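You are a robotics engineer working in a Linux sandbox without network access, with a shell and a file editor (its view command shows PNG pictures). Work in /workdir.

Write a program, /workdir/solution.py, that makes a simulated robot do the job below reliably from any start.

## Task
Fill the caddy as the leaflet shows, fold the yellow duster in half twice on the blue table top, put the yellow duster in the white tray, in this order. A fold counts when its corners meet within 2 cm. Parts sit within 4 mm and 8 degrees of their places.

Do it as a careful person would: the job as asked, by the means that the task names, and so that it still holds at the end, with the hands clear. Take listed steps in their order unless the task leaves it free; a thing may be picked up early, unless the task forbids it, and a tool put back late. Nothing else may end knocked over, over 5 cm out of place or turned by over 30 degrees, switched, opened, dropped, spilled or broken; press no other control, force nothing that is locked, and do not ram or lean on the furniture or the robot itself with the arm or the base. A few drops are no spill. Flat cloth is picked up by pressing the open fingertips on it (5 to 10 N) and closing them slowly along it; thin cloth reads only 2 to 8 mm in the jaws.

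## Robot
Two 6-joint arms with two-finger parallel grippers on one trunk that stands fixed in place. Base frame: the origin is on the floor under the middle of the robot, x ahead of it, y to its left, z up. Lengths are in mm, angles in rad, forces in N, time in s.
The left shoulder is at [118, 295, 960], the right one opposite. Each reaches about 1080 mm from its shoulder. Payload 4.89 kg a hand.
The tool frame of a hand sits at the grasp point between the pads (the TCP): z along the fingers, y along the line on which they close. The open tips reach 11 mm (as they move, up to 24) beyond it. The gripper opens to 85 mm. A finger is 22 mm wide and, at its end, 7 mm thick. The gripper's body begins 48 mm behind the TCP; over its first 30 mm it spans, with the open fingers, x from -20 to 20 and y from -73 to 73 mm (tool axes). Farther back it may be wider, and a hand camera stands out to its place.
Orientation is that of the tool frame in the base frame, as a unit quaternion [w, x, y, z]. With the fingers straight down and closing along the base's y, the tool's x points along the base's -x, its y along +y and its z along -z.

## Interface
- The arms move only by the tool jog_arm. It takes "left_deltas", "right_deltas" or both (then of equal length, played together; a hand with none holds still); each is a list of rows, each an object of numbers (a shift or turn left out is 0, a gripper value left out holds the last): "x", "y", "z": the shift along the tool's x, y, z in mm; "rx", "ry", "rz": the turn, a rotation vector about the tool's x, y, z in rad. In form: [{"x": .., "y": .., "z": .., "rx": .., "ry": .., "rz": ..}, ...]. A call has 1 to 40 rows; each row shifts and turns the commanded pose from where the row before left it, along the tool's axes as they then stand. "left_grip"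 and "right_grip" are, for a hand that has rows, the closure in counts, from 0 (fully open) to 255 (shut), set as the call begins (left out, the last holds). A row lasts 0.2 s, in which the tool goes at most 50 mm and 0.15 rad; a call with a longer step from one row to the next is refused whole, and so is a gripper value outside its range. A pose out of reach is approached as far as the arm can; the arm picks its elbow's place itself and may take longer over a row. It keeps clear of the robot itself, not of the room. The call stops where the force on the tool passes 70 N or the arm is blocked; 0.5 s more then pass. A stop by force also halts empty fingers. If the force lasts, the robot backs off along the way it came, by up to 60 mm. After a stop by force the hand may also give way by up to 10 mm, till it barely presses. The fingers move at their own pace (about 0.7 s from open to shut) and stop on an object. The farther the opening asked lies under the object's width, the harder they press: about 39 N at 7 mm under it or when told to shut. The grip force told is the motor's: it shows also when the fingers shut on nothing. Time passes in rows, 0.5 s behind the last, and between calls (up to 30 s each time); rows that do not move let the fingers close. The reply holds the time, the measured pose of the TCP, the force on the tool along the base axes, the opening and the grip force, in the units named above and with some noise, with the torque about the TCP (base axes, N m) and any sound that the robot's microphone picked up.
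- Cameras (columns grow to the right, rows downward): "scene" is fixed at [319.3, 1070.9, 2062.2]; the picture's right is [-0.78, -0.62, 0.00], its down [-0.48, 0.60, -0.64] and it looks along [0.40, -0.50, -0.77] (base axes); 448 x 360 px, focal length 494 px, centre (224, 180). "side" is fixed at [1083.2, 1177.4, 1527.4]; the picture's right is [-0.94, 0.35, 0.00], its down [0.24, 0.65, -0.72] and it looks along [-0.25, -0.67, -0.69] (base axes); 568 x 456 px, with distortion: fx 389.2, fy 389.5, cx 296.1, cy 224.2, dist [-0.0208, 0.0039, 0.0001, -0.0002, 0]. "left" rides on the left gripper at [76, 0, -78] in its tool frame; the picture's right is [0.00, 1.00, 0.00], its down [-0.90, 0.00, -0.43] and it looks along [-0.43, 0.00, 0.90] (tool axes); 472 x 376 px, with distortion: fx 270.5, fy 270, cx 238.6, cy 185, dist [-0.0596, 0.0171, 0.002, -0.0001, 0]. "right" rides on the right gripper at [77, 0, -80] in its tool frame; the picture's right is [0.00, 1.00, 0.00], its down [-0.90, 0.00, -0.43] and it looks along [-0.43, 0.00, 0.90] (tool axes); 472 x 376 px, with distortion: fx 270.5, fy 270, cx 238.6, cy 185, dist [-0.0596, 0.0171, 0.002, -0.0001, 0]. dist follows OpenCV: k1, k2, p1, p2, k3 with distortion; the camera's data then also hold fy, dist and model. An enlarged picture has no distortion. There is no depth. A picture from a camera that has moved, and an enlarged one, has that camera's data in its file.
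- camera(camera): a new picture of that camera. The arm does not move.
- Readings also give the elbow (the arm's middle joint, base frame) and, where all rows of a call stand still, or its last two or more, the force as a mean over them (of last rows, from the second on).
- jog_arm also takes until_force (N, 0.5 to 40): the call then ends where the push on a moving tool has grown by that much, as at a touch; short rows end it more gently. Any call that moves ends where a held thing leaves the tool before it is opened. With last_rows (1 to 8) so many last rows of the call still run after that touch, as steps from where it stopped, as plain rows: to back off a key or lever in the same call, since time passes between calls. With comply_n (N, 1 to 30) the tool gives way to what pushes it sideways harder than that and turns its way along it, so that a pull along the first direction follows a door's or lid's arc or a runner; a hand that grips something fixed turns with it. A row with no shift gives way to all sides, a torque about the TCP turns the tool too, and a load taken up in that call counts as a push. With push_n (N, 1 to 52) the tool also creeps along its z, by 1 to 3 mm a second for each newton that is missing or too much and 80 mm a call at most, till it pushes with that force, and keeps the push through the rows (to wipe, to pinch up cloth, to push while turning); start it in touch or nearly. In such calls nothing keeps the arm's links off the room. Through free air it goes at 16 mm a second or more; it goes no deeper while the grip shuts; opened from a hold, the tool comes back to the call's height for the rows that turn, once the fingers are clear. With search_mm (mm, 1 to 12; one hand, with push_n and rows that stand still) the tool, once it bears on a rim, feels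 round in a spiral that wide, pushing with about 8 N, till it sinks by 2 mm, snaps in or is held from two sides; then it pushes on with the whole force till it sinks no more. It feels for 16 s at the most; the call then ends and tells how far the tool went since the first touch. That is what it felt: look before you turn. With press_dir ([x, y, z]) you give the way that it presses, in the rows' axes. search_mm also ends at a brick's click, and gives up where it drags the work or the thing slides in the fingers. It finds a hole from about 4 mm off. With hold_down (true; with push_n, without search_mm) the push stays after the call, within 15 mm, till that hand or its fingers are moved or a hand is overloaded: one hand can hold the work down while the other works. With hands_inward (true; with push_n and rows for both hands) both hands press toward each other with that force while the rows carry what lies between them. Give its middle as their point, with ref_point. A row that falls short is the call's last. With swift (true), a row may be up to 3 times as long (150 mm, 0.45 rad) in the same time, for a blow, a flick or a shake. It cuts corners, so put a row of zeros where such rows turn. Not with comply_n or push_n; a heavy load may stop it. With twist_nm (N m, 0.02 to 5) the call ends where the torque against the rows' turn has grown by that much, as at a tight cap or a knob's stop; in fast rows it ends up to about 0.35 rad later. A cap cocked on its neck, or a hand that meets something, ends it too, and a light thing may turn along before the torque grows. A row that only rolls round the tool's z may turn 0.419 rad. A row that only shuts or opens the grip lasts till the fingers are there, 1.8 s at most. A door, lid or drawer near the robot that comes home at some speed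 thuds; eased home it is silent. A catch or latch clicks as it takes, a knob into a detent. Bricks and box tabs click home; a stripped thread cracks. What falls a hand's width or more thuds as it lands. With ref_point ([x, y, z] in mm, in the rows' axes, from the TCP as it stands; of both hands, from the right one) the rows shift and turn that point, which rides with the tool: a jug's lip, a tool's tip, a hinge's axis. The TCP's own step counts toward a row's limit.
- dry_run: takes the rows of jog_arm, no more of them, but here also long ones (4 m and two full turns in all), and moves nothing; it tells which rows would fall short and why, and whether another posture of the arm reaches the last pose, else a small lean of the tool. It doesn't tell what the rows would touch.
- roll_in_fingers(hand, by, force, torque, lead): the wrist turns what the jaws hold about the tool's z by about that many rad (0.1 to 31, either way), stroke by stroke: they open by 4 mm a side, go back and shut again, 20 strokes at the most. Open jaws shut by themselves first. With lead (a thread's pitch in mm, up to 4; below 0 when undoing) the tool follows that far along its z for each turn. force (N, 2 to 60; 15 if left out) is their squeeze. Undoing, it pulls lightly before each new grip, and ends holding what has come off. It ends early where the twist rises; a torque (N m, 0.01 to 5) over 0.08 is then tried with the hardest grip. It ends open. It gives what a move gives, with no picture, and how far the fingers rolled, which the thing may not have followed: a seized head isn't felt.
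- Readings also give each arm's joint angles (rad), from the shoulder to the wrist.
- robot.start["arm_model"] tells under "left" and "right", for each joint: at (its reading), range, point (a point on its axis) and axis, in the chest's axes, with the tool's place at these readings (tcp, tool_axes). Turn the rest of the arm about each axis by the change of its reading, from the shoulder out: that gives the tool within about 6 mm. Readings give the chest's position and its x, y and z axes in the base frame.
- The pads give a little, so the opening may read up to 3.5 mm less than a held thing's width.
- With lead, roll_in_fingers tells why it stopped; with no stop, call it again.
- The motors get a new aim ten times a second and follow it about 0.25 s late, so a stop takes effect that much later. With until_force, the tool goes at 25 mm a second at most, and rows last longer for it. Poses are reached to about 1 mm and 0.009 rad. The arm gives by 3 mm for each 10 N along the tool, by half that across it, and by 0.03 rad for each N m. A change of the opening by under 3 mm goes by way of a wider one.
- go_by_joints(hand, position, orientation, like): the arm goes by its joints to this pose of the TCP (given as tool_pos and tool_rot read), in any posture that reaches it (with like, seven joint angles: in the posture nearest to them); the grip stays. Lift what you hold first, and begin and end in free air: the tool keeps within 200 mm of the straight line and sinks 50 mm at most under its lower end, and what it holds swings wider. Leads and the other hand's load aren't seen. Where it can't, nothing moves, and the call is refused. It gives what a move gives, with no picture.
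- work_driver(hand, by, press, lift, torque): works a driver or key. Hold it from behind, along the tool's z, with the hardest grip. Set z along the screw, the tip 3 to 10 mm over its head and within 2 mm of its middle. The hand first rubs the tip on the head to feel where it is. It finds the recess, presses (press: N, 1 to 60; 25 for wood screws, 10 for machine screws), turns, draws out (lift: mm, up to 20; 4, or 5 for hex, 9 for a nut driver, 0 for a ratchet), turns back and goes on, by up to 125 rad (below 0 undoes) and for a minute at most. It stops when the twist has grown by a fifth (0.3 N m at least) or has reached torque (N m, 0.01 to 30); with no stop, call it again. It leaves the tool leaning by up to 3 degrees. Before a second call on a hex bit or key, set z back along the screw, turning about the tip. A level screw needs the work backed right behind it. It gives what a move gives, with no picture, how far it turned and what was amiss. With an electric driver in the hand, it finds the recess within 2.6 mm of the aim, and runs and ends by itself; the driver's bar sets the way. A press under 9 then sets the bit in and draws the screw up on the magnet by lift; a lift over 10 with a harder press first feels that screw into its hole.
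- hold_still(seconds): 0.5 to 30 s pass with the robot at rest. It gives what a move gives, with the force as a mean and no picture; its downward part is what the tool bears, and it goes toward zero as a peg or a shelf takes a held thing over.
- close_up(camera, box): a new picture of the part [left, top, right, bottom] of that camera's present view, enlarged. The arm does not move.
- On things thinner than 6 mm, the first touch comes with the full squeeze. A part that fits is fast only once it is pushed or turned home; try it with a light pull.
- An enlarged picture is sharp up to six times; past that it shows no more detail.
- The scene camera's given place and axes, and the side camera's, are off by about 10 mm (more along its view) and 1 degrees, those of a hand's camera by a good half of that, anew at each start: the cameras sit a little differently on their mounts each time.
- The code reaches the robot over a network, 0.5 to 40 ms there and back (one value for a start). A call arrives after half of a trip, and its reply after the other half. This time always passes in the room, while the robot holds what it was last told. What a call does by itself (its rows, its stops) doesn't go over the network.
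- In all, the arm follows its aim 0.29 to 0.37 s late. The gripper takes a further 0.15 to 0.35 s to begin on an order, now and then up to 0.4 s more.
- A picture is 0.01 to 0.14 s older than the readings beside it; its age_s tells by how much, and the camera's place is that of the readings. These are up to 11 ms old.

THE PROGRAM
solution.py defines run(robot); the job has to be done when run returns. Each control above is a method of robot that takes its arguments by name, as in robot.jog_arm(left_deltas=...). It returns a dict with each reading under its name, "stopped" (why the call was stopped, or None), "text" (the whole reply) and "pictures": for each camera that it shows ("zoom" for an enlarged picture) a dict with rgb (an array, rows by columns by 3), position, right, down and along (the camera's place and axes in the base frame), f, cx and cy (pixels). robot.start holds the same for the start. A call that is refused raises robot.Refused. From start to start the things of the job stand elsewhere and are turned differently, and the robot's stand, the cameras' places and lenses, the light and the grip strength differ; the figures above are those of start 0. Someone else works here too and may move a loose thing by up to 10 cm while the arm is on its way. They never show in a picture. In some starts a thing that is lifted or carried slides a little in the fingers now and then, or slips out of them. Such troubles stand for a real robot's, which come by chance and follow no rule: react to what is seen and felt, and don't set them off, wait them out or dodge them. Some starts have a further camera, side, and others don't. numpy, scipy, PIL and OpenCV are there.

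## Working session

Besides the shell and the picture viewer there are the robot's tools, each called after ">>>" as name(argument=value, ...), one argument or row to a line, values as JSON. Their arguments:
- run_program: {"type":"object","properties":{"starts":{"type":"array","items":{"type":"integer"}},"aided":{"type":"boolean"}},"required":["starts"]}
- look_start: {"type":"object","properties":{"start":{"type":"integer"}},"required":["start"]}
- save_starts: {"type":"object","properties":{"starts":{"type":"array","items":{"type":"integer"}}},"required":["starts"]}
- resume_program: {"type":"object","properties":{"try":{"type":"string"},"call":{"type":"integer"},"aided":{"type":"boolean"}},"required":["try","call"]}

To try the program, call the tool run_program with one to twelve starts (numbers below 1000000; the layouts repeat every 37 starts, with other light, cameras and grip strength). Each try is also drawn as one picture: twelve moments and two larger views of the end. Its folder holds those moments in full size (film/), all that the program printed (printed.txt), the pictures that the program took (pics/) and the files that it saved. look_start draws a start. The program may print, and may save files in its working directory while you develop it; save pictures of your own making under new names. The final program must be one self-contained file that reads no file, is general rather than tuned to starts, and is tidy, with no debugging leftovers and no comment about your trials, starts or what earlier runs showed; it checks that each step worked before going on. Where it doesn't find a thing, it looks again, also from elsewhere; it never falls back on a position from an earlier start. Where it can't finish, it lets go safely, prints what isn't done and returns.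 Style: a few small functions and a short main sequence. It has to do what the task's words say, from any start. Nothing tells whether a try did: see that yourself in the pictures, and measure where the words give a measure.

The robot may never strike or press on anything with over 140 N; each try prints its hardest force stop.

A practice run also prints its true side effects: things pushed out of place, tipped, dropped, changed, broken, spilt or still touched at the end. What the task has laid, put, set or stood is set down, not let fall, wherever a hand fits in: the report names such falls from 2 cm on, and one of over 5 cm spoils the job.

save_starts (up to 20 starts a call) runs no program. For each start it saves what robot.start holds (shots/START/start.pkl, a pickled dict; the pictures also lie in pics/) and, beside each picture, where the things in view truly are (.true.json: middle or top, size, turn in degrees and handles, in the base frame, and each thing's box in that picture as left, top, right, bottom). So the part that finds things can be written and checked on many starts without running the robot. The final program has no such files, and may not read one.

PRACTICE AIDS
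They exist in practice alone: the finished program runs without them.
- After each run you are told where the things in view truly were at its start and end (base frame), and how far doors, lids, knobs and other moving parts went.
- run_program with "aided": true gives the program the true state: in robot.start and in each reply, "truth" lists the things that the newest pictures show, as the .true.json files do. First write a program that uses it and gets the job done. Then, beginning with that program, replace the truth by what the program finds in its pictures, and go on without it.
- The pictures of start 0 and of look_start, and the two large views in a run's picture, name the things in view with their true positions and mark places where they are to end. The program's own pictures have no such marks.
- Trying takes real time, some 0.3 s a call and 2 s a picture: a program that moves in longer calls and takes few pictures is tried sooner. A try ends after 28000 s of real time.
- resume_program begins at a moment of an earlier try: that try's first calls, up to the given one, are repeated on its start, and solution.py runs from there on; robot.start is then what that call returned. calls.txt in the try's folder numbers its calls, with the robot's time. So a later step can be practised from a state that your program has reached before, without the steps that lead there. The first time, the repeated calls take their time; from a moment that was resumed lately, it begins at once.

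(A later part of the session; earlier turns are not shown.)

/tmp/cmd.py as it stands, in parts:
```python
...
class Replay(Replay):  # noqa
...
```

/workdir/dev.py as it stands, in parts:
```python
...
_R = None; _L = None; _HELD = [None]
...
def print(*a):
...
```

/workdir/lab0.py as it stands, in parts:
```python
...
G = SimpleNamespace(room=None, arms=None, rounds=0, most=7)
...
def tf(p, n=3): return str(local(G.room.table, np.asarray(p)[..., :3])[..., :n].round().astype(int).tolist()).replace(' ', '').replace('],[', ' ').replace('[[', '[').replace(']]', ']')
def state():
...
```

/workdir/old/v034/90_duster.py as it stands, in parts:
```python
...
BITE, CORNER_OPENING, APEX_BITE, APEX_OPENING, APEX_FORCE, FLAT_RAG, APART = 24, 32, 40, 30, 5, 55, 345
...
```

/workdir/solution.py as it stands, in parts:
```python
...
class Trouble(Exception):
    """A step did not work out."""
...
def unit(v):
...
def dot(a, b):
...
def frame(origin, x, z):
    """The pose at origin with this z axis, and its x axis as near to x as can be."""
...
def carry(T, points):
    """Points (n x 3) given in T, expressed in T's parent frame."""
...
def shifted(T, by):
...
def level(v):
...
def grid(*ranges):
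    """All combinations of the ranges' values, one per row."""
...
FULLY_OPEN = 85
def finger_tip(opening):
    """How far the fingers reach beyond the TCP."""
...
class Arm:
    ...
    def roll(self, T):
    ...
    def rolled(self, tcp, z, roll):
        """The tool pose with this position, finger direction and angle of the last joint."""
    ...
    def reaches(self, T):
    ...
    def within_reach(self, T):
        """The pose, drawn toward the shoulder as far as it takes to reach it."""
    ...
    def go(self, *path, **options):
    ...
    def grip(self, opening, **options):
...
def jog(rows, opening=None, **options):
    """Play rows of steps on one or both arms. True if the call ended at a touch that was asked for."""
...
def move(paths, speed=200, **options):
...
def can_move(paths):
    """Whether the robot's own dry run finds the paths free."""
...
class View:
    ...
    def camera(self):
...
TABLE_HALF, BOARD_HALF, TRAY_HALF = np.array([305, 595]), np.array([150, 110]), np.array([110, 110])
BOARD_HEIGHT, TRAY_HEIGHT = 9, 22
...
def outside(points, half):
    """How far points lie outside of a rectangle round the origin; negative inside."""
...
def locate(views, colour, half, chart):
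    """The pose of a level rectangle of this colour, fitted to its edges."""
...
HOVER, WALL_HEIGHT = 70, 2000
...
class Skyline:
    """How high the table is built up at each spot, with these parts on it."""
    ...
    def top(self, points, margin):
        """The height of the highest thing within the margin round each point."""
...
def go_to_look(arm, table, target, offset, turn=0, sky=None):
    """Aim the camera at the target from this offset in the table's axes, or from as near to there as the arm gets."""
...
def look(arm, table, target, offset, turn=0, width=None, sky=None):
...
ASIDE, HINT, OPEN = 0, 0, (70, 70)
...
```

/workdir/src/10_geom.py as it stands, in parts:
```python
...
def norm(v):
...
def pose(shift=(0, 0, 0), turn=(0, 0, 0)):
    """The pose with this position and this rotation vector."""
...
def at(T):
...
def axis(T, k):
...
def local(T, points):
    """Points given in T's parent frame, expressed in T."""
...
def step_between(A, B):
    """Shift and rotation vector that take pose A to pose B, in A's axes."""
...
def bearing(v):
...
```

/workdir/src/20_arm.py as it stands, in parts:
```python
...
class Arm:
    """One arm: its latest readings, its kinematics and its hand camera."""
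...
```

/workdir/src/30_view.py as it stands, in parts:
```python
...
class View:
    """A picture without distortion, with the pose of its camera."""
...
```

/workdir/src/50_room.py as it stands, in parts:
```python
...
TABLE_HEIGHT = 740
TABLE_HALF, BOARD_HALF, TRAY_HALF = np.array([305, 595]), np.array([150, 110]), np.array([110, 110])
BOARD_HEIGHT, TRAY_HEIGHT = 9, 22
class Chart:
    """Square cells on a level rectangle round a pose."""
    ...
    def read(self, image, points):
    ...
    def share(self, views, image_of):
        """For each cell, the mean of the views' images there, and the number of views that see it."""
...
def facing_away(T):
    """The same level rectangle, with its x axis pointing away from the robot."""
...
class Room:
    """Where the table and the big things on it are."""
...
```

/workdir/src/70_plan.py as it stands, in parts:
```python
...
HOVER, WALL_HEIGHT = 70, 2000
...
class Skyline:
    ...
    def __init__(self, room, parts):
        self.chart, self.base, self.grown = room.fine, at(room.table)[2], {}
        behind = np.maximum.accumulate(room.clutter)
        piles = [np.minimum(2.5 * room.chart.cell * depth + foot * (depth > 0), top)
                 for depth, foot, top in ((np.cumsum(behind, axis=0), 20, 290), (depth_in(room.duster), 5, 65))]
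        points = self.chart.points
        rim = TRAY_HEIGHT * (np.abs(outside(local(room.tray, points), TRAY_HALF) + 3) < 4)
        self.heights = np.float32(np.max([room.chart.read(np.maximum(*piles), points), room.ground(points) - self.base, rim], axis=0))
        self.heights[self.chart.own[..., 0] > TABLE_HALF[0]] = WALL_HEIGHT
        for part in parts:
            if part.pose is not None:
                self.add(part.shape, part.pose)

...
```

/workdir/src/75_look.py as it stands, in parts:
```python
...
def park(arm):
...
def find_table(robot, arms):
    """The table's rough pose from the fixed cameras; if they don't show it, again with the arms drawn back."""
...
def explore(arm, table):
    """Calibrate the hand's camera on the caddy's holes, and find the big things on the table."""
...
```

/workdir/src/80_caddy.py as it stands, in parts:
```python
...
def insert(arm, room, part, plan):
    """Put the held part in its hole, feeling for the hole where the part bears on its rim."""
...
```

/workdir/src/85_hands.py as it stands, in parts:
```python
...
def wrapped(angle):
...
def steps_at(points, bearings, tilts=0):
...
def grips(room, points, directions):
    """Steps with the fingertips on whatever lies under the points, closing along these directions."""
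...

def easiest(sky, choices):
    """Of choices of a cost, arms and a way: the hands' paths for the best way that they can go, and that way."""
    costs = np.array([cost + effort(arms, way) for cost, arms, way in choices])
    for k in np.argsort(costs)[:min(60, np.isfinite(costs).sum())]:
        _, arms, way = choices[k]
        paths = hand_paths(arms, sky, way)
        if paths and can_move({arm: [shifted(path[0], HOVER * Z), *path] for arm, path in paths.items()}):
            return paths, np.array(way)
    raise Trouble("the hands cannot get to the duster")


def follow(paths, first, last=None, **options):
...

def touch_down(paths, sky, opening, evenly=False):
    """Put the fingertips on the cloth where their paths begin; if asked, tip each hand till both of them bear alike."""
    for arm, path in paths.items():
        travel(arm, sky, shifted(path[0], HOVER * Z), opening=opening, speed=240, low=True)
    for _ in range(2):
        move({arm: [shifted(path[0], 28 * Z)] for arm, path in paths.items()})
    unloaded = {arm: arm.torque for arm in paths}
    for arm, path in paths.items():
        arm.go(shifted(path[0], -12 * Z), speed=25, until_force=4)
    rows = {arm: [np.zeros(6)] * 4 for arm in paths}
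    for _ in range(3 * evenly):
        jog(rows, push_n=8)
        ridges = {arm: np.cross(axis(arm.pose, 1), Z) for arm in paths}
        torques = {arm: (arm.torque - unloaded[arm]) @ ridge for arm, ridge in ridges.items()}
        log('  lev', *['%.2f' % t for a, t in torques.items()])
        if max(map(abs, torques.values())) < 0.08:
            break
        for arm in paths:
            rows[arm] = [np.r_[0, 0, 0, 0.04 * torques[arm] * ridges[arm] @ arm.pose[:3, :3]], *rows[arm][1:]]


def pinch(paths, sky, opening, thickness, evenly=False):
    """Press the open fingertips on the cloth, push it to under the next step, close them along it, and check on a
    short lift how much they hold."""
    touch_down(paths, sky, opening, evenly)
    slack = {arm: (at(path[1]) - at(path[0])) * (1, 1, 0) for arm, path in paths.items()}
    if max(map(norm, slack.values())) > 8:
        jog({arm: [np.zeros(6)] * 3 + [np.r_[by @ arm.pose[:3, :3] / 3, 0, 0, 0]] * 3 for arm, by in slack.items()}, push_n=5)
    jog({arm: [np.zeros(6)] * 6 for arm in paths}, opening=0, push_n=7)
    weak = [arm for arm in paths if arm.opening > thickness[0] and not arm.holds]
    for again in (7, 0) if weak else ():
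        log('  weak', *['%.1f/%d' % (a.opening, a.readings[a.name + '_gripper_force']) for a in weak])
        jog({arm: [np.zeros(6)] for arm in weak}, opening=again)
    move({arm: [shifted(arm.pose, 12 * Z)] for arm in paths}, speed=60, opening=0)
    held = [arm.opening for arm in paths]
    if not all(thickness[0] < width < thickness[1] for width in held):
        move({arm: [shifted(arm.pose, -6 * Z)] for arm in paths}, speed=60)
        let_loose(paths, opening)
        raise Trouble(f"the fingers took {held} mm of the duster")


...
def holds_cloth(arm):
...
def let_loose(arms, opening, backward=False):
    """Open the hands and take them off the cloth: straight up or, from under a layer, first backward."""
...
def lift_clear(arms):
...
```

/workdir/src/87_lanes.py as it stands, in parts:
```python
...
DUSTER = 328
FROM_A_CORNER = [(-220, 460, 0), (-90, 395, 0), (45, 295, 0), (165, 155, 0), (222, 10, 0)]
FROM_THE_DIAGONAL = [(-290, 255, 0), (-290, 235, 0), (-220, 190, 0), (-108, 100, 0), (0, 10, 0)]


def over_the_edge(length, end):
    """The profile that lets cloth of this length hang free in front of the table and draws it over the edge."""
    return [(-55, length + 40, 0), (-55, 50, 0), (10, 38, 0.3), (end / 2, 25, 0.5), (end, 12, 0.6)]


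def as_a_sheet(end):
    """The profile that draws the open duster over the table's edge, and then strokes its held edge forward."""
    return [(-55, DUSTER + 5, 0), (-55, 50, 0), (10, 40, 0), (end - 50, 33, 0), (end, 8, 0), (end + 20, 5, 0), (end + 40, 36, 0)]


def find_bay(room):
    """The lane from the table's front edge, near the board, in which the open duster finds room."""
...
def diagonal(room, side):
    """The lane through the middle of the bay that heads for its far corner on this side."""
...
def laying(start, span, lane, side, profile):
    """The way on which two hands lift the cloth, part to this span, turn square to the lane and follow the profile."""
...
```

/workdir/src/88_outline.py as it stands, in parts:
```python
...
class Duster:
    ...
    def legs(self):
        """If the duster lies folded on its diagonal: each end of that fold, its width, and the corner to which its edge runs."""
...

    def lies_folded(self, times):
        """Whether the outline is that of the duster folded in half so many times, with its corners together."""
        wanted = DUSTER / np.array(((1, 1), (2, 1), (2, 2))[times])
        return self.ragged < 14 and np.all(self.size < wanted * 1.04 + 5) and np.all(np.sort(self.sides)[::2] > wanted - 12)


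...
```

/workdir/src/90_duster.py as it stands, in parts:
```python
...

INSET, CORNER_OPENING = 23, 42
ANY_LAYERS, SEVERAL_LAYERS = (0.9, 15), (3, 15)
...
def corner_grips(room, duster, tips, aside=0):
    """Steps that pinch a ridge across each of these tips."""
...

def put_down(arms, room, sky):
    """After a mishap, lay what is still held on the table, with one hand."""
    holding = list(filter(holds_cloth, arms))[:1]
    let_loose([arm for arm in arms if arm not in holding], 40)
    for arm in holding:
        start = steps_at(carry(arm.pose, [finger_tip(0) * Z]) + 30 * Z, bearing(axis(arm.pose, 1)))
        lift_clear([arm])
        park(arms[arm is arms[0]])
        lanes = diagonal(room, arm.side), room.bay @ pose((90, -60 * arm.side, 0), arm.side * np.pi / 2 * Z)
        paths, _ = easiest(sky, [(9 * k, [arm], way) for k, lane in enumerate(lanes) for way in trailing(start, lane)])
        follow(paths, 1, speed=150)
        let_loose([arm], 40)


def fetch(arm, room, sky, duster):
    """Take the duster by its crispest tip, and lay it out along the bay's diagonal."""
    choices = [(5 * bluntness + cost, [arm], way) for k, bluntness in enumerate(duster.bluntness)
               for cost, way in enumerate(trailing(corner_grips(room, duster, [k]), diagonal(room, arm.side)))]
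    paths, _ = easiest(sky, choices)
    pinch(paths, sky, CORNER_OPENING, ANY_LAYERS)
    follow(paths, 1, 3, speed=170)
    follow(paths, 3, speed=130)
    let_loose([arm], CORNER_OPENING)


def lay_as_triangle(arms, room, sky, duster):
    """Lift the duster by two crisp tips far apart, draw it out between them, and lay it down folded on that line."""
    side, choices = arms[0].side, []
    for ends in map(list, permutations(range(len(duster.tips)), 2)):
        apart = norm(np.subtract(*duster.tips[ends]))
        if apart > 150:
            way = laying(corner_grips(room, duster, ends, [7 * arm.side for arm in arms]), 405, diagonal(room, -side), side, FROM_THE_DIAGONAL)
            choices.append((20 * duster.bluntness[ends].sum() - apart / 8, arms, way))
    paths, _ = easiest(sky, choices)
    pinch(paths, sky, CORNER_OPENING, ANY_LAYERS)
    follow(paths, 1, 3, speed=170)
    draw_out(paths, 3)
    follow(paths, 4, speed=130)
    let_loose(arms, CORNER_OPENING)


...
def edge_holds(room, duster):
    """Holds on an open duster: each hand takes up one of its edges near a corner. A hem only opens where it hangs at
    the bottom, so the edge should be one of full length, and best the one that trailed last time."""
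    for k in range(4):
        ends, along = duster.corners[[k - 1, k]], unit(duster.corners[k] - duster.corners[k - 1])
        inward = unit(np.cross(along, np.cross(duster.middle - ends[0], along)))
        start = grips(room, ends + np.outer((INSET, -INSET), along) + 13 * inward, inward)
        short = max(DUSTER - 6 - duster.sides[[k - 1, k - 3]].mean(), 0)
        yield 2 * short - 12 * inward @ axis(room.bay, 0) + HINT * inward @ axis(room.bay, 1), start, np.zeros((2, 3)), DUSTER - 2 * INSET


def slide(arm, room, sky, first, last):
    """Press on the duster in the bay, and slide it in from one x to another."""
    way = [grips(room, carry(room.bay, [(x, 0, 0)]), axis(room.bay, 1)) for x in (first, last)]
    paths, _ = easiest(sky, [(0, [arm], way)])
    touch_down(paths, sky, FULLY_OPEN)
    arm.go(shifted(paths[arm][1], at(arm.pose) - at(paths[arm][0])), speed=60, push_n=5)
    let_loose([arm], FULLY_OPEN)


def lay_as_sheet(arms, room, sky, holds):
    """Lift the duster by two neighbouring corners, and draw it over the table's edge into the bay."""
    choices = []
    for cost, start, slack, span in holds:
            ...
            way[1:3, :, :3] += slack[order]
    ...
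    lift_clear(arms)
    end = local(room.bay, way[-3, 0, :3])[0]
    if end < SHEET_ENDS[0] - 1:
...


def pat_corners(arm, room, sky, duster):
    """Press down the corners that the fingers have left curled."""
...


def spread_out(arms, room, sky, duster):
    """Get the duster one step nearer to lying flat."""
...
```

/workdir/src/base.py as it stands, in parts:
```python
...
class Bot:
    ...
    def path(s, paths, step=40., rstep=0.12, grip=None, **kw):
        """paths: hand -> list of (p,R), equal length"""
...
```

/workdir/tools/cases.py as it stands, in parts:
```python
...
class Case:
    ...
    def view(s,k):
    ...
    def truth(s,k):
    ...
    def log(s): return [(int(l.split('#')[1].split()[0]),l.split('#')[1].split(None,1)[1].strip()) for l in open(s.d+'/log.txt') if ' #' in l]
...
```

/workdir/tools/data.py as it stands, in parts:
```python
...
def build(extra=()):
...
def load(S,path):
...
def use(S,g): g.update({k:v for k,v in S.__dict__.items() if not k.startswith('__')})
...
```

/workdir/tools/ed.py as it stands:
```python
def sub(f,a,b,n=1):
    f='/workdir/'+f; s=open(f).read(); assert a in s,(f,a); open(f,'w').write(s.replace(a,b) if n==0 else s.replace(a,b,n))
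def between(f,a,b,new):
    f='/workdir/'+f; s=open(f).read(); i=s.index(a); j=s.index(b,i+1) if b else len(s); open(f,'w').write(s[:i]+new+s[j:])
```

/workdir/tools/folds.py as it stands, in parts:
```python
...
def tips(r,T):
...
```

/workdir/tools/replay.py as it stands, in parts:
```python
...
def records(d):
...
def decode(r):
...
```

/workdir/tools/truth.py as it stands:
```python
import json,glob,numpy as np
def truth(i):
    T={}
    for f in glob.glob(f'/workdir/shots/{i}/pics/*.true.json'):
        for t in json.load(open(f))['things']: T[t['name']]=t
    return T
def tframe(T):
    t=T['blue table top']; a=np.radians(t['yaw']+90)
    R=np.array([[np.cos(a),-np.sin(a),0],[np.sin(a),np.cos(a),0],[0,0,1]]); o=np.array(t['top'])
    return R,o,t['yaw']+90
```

```bash
cd /workdir; cat > /tmp/edge.py <<'EOF'
import sys; sys.path.insert(0,'/workdir/tools')
from cases import *
from data import build,use
from truth import truth
S=build([]); use(S,globals())
def on_the_edge(bay, view):
    chart = Chart(bay, (40, 250), 1)
    blue, seen = chart.share([view], lambda view: view.shows["table"])
    clean = (seen.min(axis=0) > 0.9) & (blue[-8:].min(axis=0) > 0.9) & (blue[:8].max(axis=0) < 0.1)
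    edge = np.c_[40.5 - blue.sum(axis=0), chart.own[0, :, 1]][clean]
    if len(edge) < 150: return None
    dx, dy, x, y = cv2.fitLine(np.float32(edge), cv2.DIST_L1, 0, 0.01, 0.01).ravel()
    return bay @ pose((x - y * dx / dy) * X, -np.arctan(dx / dy) * Z), len(edge)
for st in (15,7,10,34,20,22,17,6,28,4,18,12):
    d='/workdir/runs/038_start%d'%st; R=records(d)
    name, me, bal, rd, _, pics, s0 = pickle.load(open(d+'/state.pkl','rb'))
    rb=types.SimpleNamespace(start=dict(s0,pictures=pics)); rdg=dict(rb.start); arm=Arm(rb,name,rdg); arm.mount_error,arm.balance=me,bal
    room=Room(rd['table']); room.__dict__.update(rd); room.duster=room.duster*False; bay=find_bay(room)
    c=int([l for l in open(d+'/log.txt') if 'SEE' in l][0].split('#')[1].split()[0]); k=max(k for k in range(c) if R[k][0]=='camera' and R[k][2].get('pictures'))
    for n,kw,r in R[:k+1]: rdg.update({a:b for a,b in r.items() if a!='pictures'})
    v=View(list(decode(R[k][2])['pictures'].values())[0],arm)
    t=truth(st%37)['blue table top']; T=facing_away(pose(t['top'],np.radians(t['yaw']+90)*Z))
    f=lambda B:'x%+.1f yaw%+.2f'%(local(T,at(B))[0]+305,np.degrees(bearing(T[:3,:3].T@axis(B,0))))
    r=on_the_edge(bay,v)
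    print(st,k,'cam',local(bay,at(v.camera)).round(),'before',f(bay),'after',r and (f(r[0]),r[1]))
EOF
python3 /tmp/edge.py; sed -n 1,40p tools/replay.py
```

```text
15 56 cam [138.  -1. 465.] before x-5.0 yaw+0.02 after ('x-4.5 yaw+0.17', 399)
7 49 cam [128.  -1. 457.] before x-18.0 yaw+1.71 after ('x-3.9 yaw+0.11', 501)
10 56 cam [141.   3. 472.] before x-4.3 yaw+0.06 after ('x-3.5 yaw+0.22', 402)
34 56 cam [104.  11. 473.] before x-5.8 yaw+0.04 after ('x-5.5 yaw+0.15', 448)
20 49 cam [106.   9. 468.] before x-5.6 yaw+0.02 after ('x-4.2 yaw+0.00', 441)
22 56 cam [ 61.  29. 470.] before x-4.4 yaw-0.00 after ('x-2.6 yaw-0.09', 401)
17 62 cam [135.  -2. 476.] before x-6.2 yaw+0.09 after ('x-4.6 yaw-0.09', 423)
6 56 cam [137.   1. 471.] before x-4.6 yaw+0.08 after ('x-3.3 yaw-0.00', 428)
28 56 cam [128.   0. 477.] before x-5.6 yaw+0.12 after ('x-3.9 yaw-0.01', 446)
4 62 cam [138.   4. 476.] before x-4.1 yaw+0.08 after ('x-2.8 yaw+0.38', 406)
18 56 cam [133.  -0. 471.] before x-4.8 yaw+0.07 after ('x-3.6 yaw+0.76', 401)
12 56 cam [131.   3. 474.] before x-4.3 yaw+0.07 after ('x-2.7 yaw+0.52', 438)
"""replay(dir, hook): run the current sources offline on a try's recorded replies."""
import sys; sys.path.insert(0,'/workdir/tools')
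from data import *
class Stop(BaseException): pass
def records(d):
    f=open(d+'/rec.pkl','rb'); out=[]
    while True:
        try: out.append(pickle.load(f))
        except Exception: break
    files=sorted((x for x in glob.glob(d+'/pics/*.png') if '/000_' not in x),key=lambda x:int(x.split('/')[-1].split('_')[0]))
    slots=[p for n,k,r in out[1:] for p in r.get('pictures',{}).values()]
    for p,x in zip(slots[::-1],files[::-1]): p['file']=x
    for n,p in out[0][2]['pictures'].items(): p['file']=d+f'/pics/000_{n}.png'
    return out
def decode(r):
    r=dict(r); r['pictures']={n:dict(p,rgb=cv2.imread(p['file'])[:,:,::-1].copy()) for n,p in r['pictures'].items()}; return r
class Replay:
    replay=True
    class Refused(Exception): pass
    def __init__(s,d,until=None): s.recs=records(d); s.start=decode(s.recs[0][2]); s.k=0; s.until=until
    def __getattr__(s,name):
        def call(**k):
            s.k+=1
            if s.k>=len(s.recs) or (s.until and s.k>s.until): raise Stop()
            n,_,r=s.recs[s.k]
            if n!=name: print('diverged at',s.k,n,name); raise Stop()
            if 'refused' in r: raise s.Refused(r['refused'])
            return decode(r)
        return call
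def trydir(n):
    return sorted(glob.glob(f'/workdir/runs/*_start{n}'))[-1] if isinstance(n,int) else n
def replay(n,until=None,S=None):
    """returns the module and the locals of each frame at the stop"""
    d=trydir(n); S=S or build(['/workdir/dev.py']); fr={}
    try: S.run(Replay(d,until))
    except BaseException as e:
        if not isinstance(e,Stop): import traceback; traceback.print_exc()
        tb=e.__traceback__
        while tb: fr[tb.tb_frame.f_code.co_name]=types.SimpleNamespace(**tb.tb_frame.f_locals); tb=tb.tb_next
    return S,fr
```

```bash
cd /workdir; python3 -c "
import sys; sys.path.insert(0,'tools')
from truth import truth
for i in (15,17,7): print(truth(i)['blue table top'])
"; python3 tools/pics.py 3 1 038_18:56 038_15:56 038_7:49; python3 - <<'EOF'
import cv2,numpy as np
a=cv2.imread('/workdir/start0/pics/000_side.png'); b=cv2.imread('/workdir/view/a.png'); print(a.shape,b.shape)
EOF
```

```text
{'name': 'blue table top', 'top': [880.0, 250.0, 740.0], 'size': [1190.0, 610.0], 'yaw': -90.0}
{'name': 'blue table top', 'top': [729.0, -516.0, 740.0], 'size': [1190.0, 610.0], 'yaw': -135.0}
{'name': 'blue table top', 'top': [880.0, 150.0, 740.0], 'size': [1190.0, 610.0], 'yaw': -90.0}
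(456, 568, 3) (376, 1416, 3)
```

View /workdir/view/a.png

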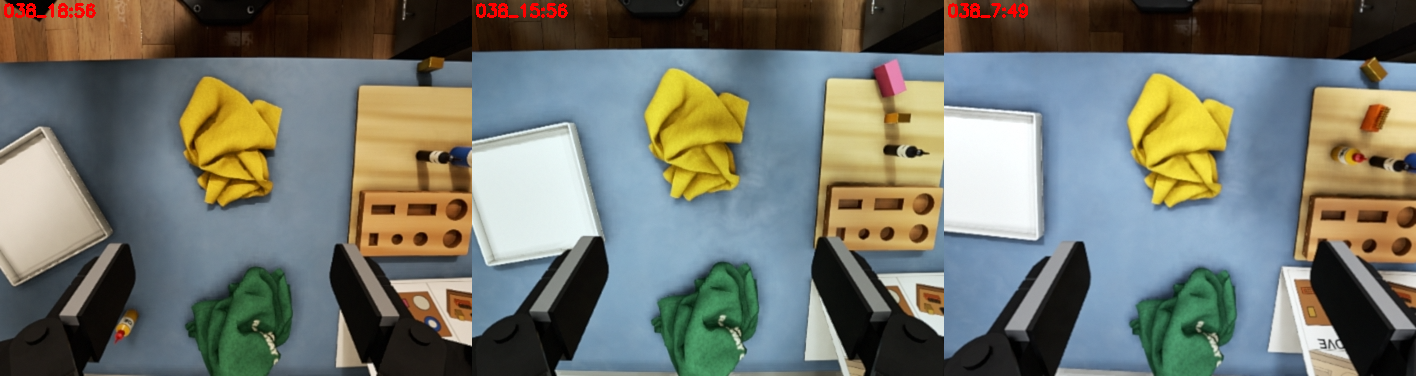

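```bash
cd /workdir; python3 - <<'EOF'
s=open('/tmp/edge.py').read()
a=s.index('def on_the_edge'); b=s.index('for st in')
s=s[:a]+'''def on_the_edge(bay, view):
    chart = Chart(bay, (35, 170), 1)
    blue, seen = chart.share([view], lambda view: view.rgb[..., 2] - view.rgb[..., 0] / 2)
    rise = ndimage.gaussian_filter(blue, 2, order=(1, 0))
    edge = chart.own[rise.argmax(axis=0), np.arange(chart.shape[1]), :2]
    dx, dy, x, y = cv2.fitLine(np.float32(edge), cv2.DIST_L1, 0, 0.01, 0.01).ravel()
    return bay @ pose((x - y * dx / dy) * X, -np.arctan(dx / dy) * Z), edge[:,0].std()
'''+s[b:]
open('/tmp/edge.py','w').write(s)
EOF
python3 /tmp/edge.py
```

```text
15 56 cam [138.  -1. 465.] before x-5.0 yaw+0.02 after ('x-5.0 yaw+0.02', np.float64(0.0))
7 49 cam [128.  -1. 457.] before x-18.0 yaw+1.71 after ('x-4.4 yaw+0.08', np.float64(2.8402785223948355))
10 56 cam [141.   3. 472.] before x-4.3 yaw+0.06 after ('x-3.7 yaw-0.16', np.float64(0.4997397866074087))
34 56 cam [104.  11. 473.] before x-5.8 yaw+0.04 after ('x-5.8 yaw+0.04', np.float64(0.0))
20 49 cam [106.   9. 468.] before x-5.6 yaw+0.02 after ('x-5.6 yaw+0.02', np.float64(0.43258859623661644))
22 56 cam [ 61.  29. 470.] before x-4.4 yaw-0.00 after ('x-4.4 yaw-0.00', np.float64(0.19149358026175378))
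17 62 cam [135.  -2. 476.] before x-6.2 yaw+0.09 after ('x-6.2 yaw+0.09', np.float64(0.0))
6 56 cam [137.   1. 471.] before x-4.6 yaw+0.08 after ('x-4.6 yaw+0.08', np.float64(0.0))
28 56 cam [128.   0. 477.] before x-5.6 yaw+0.12 after ('x-5.6 yaw+0.12', np.float64(0.353734254598675))
4 62 cam [138.   4. 476.] before x-4.1 yaw+0.08 after ('x-4.1 yaw+0.08', np.float64(0.2700177581212224))
18 56 cam [133.  -0. 471.] before x-4.8 yaw+0.07 after ('x-4.8 yaw+0.07', np.float64(0.2507974399205315))
12 56 cam [131.   3. 474.] before x-4.3 yaw+0.07 after ('x-4.3 yaw+0.07', np.float64(0.2916082790535144))
```

```bash
cd /workdir; cp -r src old/v038; cp exp.py lab0.py old/v038/; python3 - <<'EOF'
import sys; sys.path.insert(0,'tools')
from ed import *
sub('src/50_room.py','np.array([305, 595])','np.array([310, 600])')
sub('src/70_plan.py','> TABLE_HALF[0]] = WALL_HEIGHT','> TABLE_HALF[0] - 8] = WALL_HEIGHT')
EOF
cat > /tmp/tab.py <<'EOF'
import sys; sys.path.insert(0,'/workdir/tools')
from cases import *
from truth import truth
S=build([]); use(S,globals())
for st in map(int,sys.argv[1:]):
    d='/workdir/runs/038_start%d'%st; rb=Replay(d); rdg=dict(rb.start); arms=[Arm(rb,n,rdg) for n in ('left','right')]
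    table=find_table(rb,arms); main,helper=sorted(arms,key=lambda a:norm(a.shoulder-at(table))); park(helper); room=explore(main,table)
    t=truth(st%37)['blue table top']; T=facing_away(pose(t['top'],np.radians(t['yaw']+90)*Z))
    print(st,(step_between(T,room.table)*[1,1,1,57,57,57]).round(1),(step_between(T,table)*[1,1,1,57,57,57]).round(1))
EOF
python3 /tmp/tab.py 7 15 10 & python3 /tmp/tab.py 17 6 18; wait
```

```text
17 [-1.3 -1.4 -0.5  0.   0.   0.1] [-3.5 -9.2  0.   0.   0.   1. ]
6 [ 0.3 -0.7 -0.3  0.   0.   0.1] [ 3.5 -9.2  0.   0.   0.   3. ]
18 [ 0.2 -1.  -0.7  0.   0.   0.1] [-17.   -1.4   0.    0.    0.   -1. ]Traceback (most recent call last):
  File "/tmp/tab.py", line 7, in <module>
    table=find_table(rb,arms); main,helper=sorted(arms,key=lambda a:norm(a.shoulder-at(table))); park(helper); room=explore(main,table)
                                                                                                                    ~~~~~~~^^^^^^^^^^^^
  File "/workdir/src/75_look.py", line 66, in explore
    views, caddy = overview(arm, table)
                   ~~~~~~~~^^^^^^^^^^^^
  File "/workdir/src/75_look.py", line 57, in overview
    views += [look(arm, table, carry(table, [(x, y, 0)])[0], (-130, 0, 470)) for y in ys]
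              ~~~~^^^^^^^^^^^^^^^^^^^^^^^^^^^^^^^^^^^^^^^^^^^^^^^^^^^^^^^^^^
  File "/workdir/src/75_look.py", line 24, in look
    go_to_look(arm, table, target, offset, turn, sky)
    ~~~~~~~~~~^^^^^^^^^^^^^^^^^^^^^^^^^^^^^^^^^^^^^^^
  File "/workdir/src/75_look.py", line 20, in go_to_look
    arm.go(T, opening=opening, speed=240)
    ~~~~~~^^^^^^^^^^^^^^^^^^^^^^^^^^^^^^^
  File "/workdir/src/20_arm.py", line 114, in go
    return move({self: path}, **options)
  File "/workdir/src/20_arm.py", line 167, in move
    raise Trouble("a move fell short")
S.Trouble: a move fell short
```

```bash
cd /workdir; sed -i 's/^for st in map/_m=S.move\ndef mv(*a,**k):\n    try: return _m(*a,**k)\n    except Trouble: pass\nS.move=mv\nfor st in map/' /tmp/tab.py; python3 /tmp/tab.py 7 15 10 34 & python3 /tmp/tab.py 20 22 28 4 12; wait
```

```text
7 [ 0.4 -1.7  0.5  0.   0.   0. ] [20. 10.  0.  0.  0.  0.]
15 [ 0.   0.6 -0.2  0.   0.   0. ] [-20. -10.   0.   0.   0.   2.]
10 [ 0.7 -0.6  0.5  0.   0.   0.1] [-20.  10.   0.   0.   0.   2.]
34 [-0.8 -1.3 -0.3  0.   0.   0. ] [-20.  10.   0.   0.   0.   2.]
20 [-0.6 -1.3 -0.3  0.   0.   0. ] [-10. -30.   0.   0.   0.   2.]
22 [ 0.7  0.8 -0.7  0.   0.   0. ] [  0. -20.   0.   0.   0.   0.]
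28 [-0.7 -0.2  0.1  0.   0.   0.1] [-3.5 -2.1  0.   0.   0.   1. ]
4 [ 0.8 -1.1  0.5  0.   0.   0.1] [ -2.8 -15.6   0.    0.    0.   -1. ]
12 [ 0.7 -0.9  0.   0.   0.   0.1] [11.3 26.9  0.   0.   0.   1. ]
```

```bash
cd /workdir
python3 - <<'EOF'
import sys; sys.path.insert(0,'tools')
from ed import *
f='src/85_hands.py'
sub(f,'''def easiest(sky, choices):''','''def approach(arm, T):
    return [arm.within_reach(shifted(T, 170 * Z)), shifted(T, HOVER * Z)]


def easiest(sky, choices):''')
sub(f,'[shifted(path[0], HOVER * Z), *path] for','[*approach(arm, path[0]), *path] for')
between(f,'def touch_down','    unloaded =','''def touch_down(paths, opening, evenly=False):
    """Put the fingertips on the cloth where their paths begin; if asked, tip each hand till both of them bear alike."""
    move({arm: [*approach(arm, path[0]), shifted(path[0], 28 * Z)] for arm, path in paths.items()}, speed=220, opening=opening)
    move({arm: [shifted(path[0], 28 * Z)] for arm, path in paths.items()})
''')
sub(f,"        log('  lev', *['%.2f' % t for a, t in torques.items()])\n",'')
sub(f,'def pinch(paths, sky, opening','def pinch(paths, opening')
sub(f,'touch_down(paths, sky, opening, evenly)','touch_down(paths, opening, evenly)')
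between(f,'    weak = [arm','    move({arm: [shifted(arm.pose, 12','')
f='src/87_lanes.py'
between(f,'FROM_THE_DIAGONAL','def as_a_sheet','''FROM_THE_DIAGONAL = [(-290, 255, 0), (-290, 235, 0), (-220, 190, 0), (-108, 100, 0), (0, 10, 0)]
INTO_THE_TRAY = [(-270, 245, 0), (-260, 195, 0), (-190, 145, 0), (-110, 105, 0.1), (0, 65, 0.3), (79, 12, 0.55)]


def as_a_fold(end, tilt):
    """The profile that lets the doubled duster hang free in front of the table, and draws it over the edge."""
    return [(-55, DUSTER / 2 + 25, 0), (-55, 50, 0), (10, 36, tilt / 2), (end, 12, tilt)]


''')
f='src/88_outline.py'
sub(f,'''    def lies_folded''','''    def square(self, opens):
        """The pose of the duster's middle, with its x axis along the diagonal from the corner that lies this way."""
        k = np.argmax(self.corners @ opens)
        return frame(self.corners.mean(axis=0), self.corners[k - 2] - self.corners[k], Z)

    def lies_folded''')
f='src/90_duster.py'
between(f,'INSET, CORNER_OPENING','def put_down','''INSET, BITE, CORNER_OPENING = 23, 40, 42
HALF_DIAGONAL = 119
ANY_LAYERS, SEVERAL_LAYERS = (0.9, 15), (2.7, 15)
SHEET_ENDS = (325, 245, 230, 215, 200, 185, 170, 155, 140)


def corner_grip(room, duster, tip):
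    """The step that pinches a ridge across this tip."""
    return grips(room, duster.tips[[tip]] - 11 * duster.outward[tip], duster.outward[tip])


def side_grip(room, duster, tip, side):
    """The step that pinches the edge on one side of this tip."""
    outward, aside = duster.outward[tip], side * np.cross(Z, duster.outward[tip])
    return grips(room, duster.tips[[tip]] - BESIDE * unit(outward - aside) - 13 * unit(outward + aside), outward + aside)


''')
sub(f,'corner_grips(room, duster, [k])','corner_grip(room, duster, k)')
sub(f,'pinch(paths, sky, ','pinch(paths, ',0)
between(f,'def lay_as_triangle','    paths, _ = easiest','''def lay_as_triangle(arms, room, sky, duster):
    """Lift the duster by two crisp tips far apart, draw it out between them, and lay it down folded on that line. One
    hand takes hold beside its tip, so that the lower layer comes to stand out."""
    side, choices = arms[0].side, []
    for ends in map(list, permutations(range(len(duster.tips)), 2)):
        apart = norm(np.subtract(*duster.tips[ends]))
        if apart > 150:
            start = np.concatenate([side_grip(room, duster, tip, arm.side) if k == WHICH else corner_grip(room, duster, tip)
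                                    for k, (arm, tip) in enumerate(zip(arms, ends))])
            way = laying(start, 400, diagonal(room, -side), side, FROM_THE_DIAGONAL)
            choices.append((20 * duster.bluntness[ends].sum() - apart / 8, arms, way))
''')
sub(f," + HINT * inward @ axis(room.bay, 1), start",", start")
between(f,'def slide','def lay_as_sheet','''def slide(arm, room, sky, start, goal):
    """Press on the duster at one pose on the table, and slide it to another."""
    turn = wrapped(bearing(axis(goal, 0)) - bearing(axis(start, 0)))
    first = grips(room, at(start)[None], axis(start, 1))
    path = easiest(sky, [(0, [arm], [first, first + np.r_[(at(goal) - at(start))[:2], 0, turn, 0]])])[0][arm]
    touch_down({arm: path}, FULLY_OPEN)
    arm.go(shifted(path[1], at(arm.pose) - at(path[0])), speed=60, push_n=4)
    let_loose([arm], FULLY_OPEN)


def slide_in(arms, room, sky, end, wanted, behind):
    """Where the hands could not draw the duster far enough into the bay, slide it the rest of the way."""
    if end < wanted - 1:
        park(arms[1])
        slide(arms[0], room, sky, *room.bay @ pose(np.outer((end - behind, wanted - behind), X)))


''')
between(f,"    end = local(room.bay, way[-3","def pat_corners","""    slide_in(arms, room, sky, local(room.bay, way[-3, 0, :3])[0], SHEET_ENDS[0], 70)


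""")
between(f,'def spread_out',None,'''def spread_out(arms, room, sky, duster, shapes):
    """Get the duster one step nearer to lying flat; where it keeps coming out in the same shape, begin anew."""
    shape, patience = ("triangle", 2) if duster.legs() else ("open", 6) if duster.share > 0.55 else ("heap", 1)
    shapes.append(shape)
    if shapes[-patience - 1:].count(shape) > patience:
        shapes.clear()
        fetch(arms[0], room, sky, duster)
    elif shape == "heap":
        lay_as_triangle(arms, room, sky, duster)
    else:
        lay_as_sheet(arms, room, sky, (leg_holds if shape == "triangle" else edge_holds)(room, duster))


def longest_draw(arms, room, span):
    """How far both hands can draw a fold into the bay with their palms ahead of their fingers."""
    ends = np.arange(75, 166, 5)
    wrists = [carry(room.bay, grid(ends + 70, [arm.side * span / 2], [0])) - arm.shoulder for arm in arms]
    return ends[np.all(norm(np.array(wrists)[..., :2]) < 915, axis=0)].max(initial=ends[0])


def fold(arms, room, sky, duster, opens):
    """Lift the duster by the line on which it is to be folded, and draw it, hanging in half, onto the table. Takes and
    returns the way in which its loose edges lie from its middle."""
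    choices = []
    for corners, cuts in ((np.roll(duster.corners, k, axis=0), np.roll(duster.cuts, k)) for k in range(4)):
        a, b = corners[:2].mean(axis=0), corners[2:].mean(axis=0)
        across = (norm(corners[0] - corners[1]) + norm(corners[2] - corners[3])) / 2
        on_top = arms[0].side * np.cross(a - b, corners - b)[:, 2] > 0
        start = grips(room, np.array([a, b]) + np.outer((INSET, -INSET), unit(b - a)), np.cross(Z, b - a))
        span = norm(b - a) * 1.02 - 2 * INSET
        end = 75 if STROKE else longest_draw(arms, room, span)
        if across > 0.8 * DUSTER:
            way = laying(start, span, room.bay, arms[0].side, as_a_fold(end, 0 if STROKE else 0.6))
            choices.append((abs(across - DUSTER) / 5 + cuts[on_top].max() / 5, arms, way))
    paths, way = easiest(sky, choices)
    pinch(paths, OPEN[duster.share < 0.7], ANY_LAYERS if duster.share > 0.7 else SEVERAL_LAYERS, evenly=True)
    follow(paths, 1, 6, speed=130)
    where('hanging', paths)
    follow(paths, 6, 7, speed=130)
    follow(paths, 7, speed=80)
    where('laid', paths)
    if STROKE:
        jog({arm: [np.zeros(6)] for arm in arms}, opening=22)
        stroke = lambda arm, x, z: arm.rolled(at(arm.pose) + x * axis(room.bay, 0) + z * Z, unit(axis(arm.pose, 2) + x / 242 * axis(room.bay, 0)), arm.roll(arm.pose))
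        move({arm: [stroke(arm, 18, -1), stroke(arm, 40, 22)] for arm in arms}, speed=60)
        lift_clear(arms)
    else:
        let_loose(arms, 22, backward=True)
    where('released', paths)
    slide_in(arms, room, sky, local(room.bay, way[-1, 0, :3])[0], DUSTER / 2, 25)
    first, last = (level(way[k, 0, :3] - way[k, 1, :3]) for k in (0, -1))
    return (opens @ first) * last - axis(room.bay, 0)


def clamping(arm, room, square):
    """The poses that take the corner of the square, where it stands out over the table's edge, between nearly level
    fingers and lift it till it hangs; None if it does not stand out so or the arm cannot."""
    middle, inward = local(room.bay, at(square)), axis(square, 0)
    ahead, aside, _ = inward @ room.bay[:3, :3]
    back = (middle[0] + 7 + 11 * abs(aside)) / max(ahead, 0.1)
    tip = np.r_[(at(square) - back * inward)[:2], at(room.bay)[2]]
    for slope, flip in product((0.15, 0.45), (1, -1)) if ahead > 0.75 and abs(HALF_DIAGONAL - BITE - back) < 10 else ():
        along, z, pitch = np.array([(-60, 150, 0.9), (-70, -8, slope), (0, -8, slope), (0, 3, slope),
                                    (10, 50, 0.6), (60, 140, 1.1), (100, 240, np.pi / 2)]).T[..., None]
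        fingers = np.cos(pitch) * inward - np.sin(pitch) * Z
        path = frame(tip + along * inward + z * Z, flip * np.cross(Z, inward), fingers) @ pose(-finger_tip(0) * Z)
        if arm.reaches(path).all() and can_move({arm: path}):
            return path
    return None


def bring_to_the_edge(arm, room, sky, square):
    """Slide and turn the square till its corner stands out over the table's edge; returns the way that this points."""
    y, turn = grid([-40, 0, 40], np.radians(np.arange(-30, 31, 10))).T
    x = (HALF_DIAGONAL - BITE) * np.cos(turn) - 7 - 11 * np.abs(np.sin(turn))
    stands = room.bay @ pose(np.c_[x, y, 0 * x], np.outer(turn, Z))
    liking = dot(axis(stands, 0), axis(square, 0) + 2 * level(at(stands) - 80 * axis(stands, 0) - arm.shoulder))
    for stand in stands[np.argsort(np.abs(y) / 400 - liking)]:
        if clamping(arm, room, stand) is not None:
            slide(arm, room, sky, square, stand)
            return -axis(stand, 0)
    raise Trouble("the hand cannot get to the table's edge")


def find_tray(arm, room, sky):
    view = look(arm, room.table, at(room.tray), (-60, 0, 450), sky=sky)
    room.tray = locate([view], "white", TRAY_HALF, Chart(room.tray, (260, 260), 4))


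def put_in_tray(arm, room, sky, clamp):
    """Take the folded duster by its four corners, and draw it into the tray along a diagonal; returns the way it went."""
    arm.go(*clamp[:2], opening=FULLY_OPEN)
    arm.go(*clamp[2:4], speed=60, until_force=8)
    where('round it', [arm])
    arm.grip(0)
    where('clamped', [arm])
    if not holds_cloth(arm):
        let_loose([arm], FULLY_OPEN, backward=True)
        raise Trouble("the fingers missed the folded duster")
    arm.go(*clamp[4:], speed=100)
    where('hanging', [arm])
    start, choices = steps_at(carry(arm.pose, [finger_tip(0) * Z]), bearing(axis(arm.pose, 1))), []
    for lane, face in product(room.tray @ pose((4 - TRAY_HEIGHT) * Z, np.outer(np.arange(1, 8, 2) * np.pi / 4, Z)), (1, -1)):
        turn = wrapped(bearing(face * axis(lane, 0)) - start[0, 3])
        way = [steps_at(carry(lane, [(x, 0, z)]), start[0, 3] + turn, face * tilt) for x, z, tilt in INTO_THE_TRAY]
        run_up = carry(lane, grid(np.linspace(-290, -170, 5), [-50, 0, 50], [0]))
        choices.append((0.3 * abs(turn) + 20 * np.mean(sky.top(run_up, 10) > sky.base + 30), [arm], [start, *way]))
    paths, way = easiest(sky, choices)
    follow(paths, 1, 2, speed=150)
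    follow(paths, 2, speed=90)
    where('laid', paths)
    let_loose(paths, 22, backward=True)
    return level(way[-1, 0, :3] - way[-2, 0, :3])


def in_the_tray(room, duster):
    return outside(local(room.tray, duster.outline), TRAY_HALF).max() < -3
''')
EOF
cat > exp.py <<'EOF'

_MOST = 4
WHICH, BESIDE, STROKE, OPEN = 0, 40, False, (70, 70)
def where(tag, paths):
    arm = next(iter(paths)); _R.camera(camera=arm.name)
    log('  ' + tag, state(), 'tips', tf([tip(a) for a in paths]), *['%.1f' % a.opening for a in paths])
def _run(robot):
    readings = dict(robot.start); arms = [Arm(robot, name, readings) for name in ("left", "right")]
    t = _R.truth['blue table top']; room = Room(facing_away(pose(t['top'], np.radians(t['yaw'] + 90) * Z)))
    arms = sorted(arms, key=lambda a: norm(a.shoulder - at(room.table))); arm = arms[0]; G.room = room
    room.board, room.caddy, room.tray = room.table @ pose((-110, 270, 9)), room.table @ pose((-32, 270, 31)), room.table @ pose((-100, -400, 22))
    room.bay = room.table @ pose((-310, -32, 0)); sky = Skyline(room, []); park(arms[1])
    go_to_look(arm, room.table, carry(room.bay, [(40, 0, 0)])[0], (15, 0, 470))
    global slide
    got = []; slide = lambda a, r, s, sq, st: got.append(st)
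    bring_to_the_edge(arm, room, sky, room.bay @ pose((100, 0, 0), arm.side * np.pi / 4 * Z))
    path = clamping(arm, room, got[0]); log('stand', step_between(room.bay, got[0]) * [1, 1, 1, 57, 57, 57], 'pitch %.2f' % np.arcsin(-path[2][2, 2]), 'rolls', arm.roll(path))
    for k, T in enumerate(path):
        t0 = _R.t; arm.go(T, opening=FULLY_OPEN if k == 0 else None, **(dict(speed=60, until_force=8) if k in (2, 3) else {}))
        log(k, '%.1fs' % (_R.t - t0), step_between(arm.pose, T) * [1, 1, 1, 57, 57, 57], arm.force, np.array(readings[arm.name + '_joint angles']))
        if k == 3: _R.camera(camera='scene'); _R.camera(camera=arm.name); arm.grip(0); log(arm.force, arm.opening)
EOF
./mk.sh src/[0-9]*.py dev.py lab0.py exp.py; grep -n "touch_down\|corner_grips" solution.py | head -20
```

```text
1356:def touch_down(paths, opening, evenly=False):
1377:    touch_down(paths, opening, evenly)
1649:    touch_down({arm: path}, FULLY_OPEN)
```

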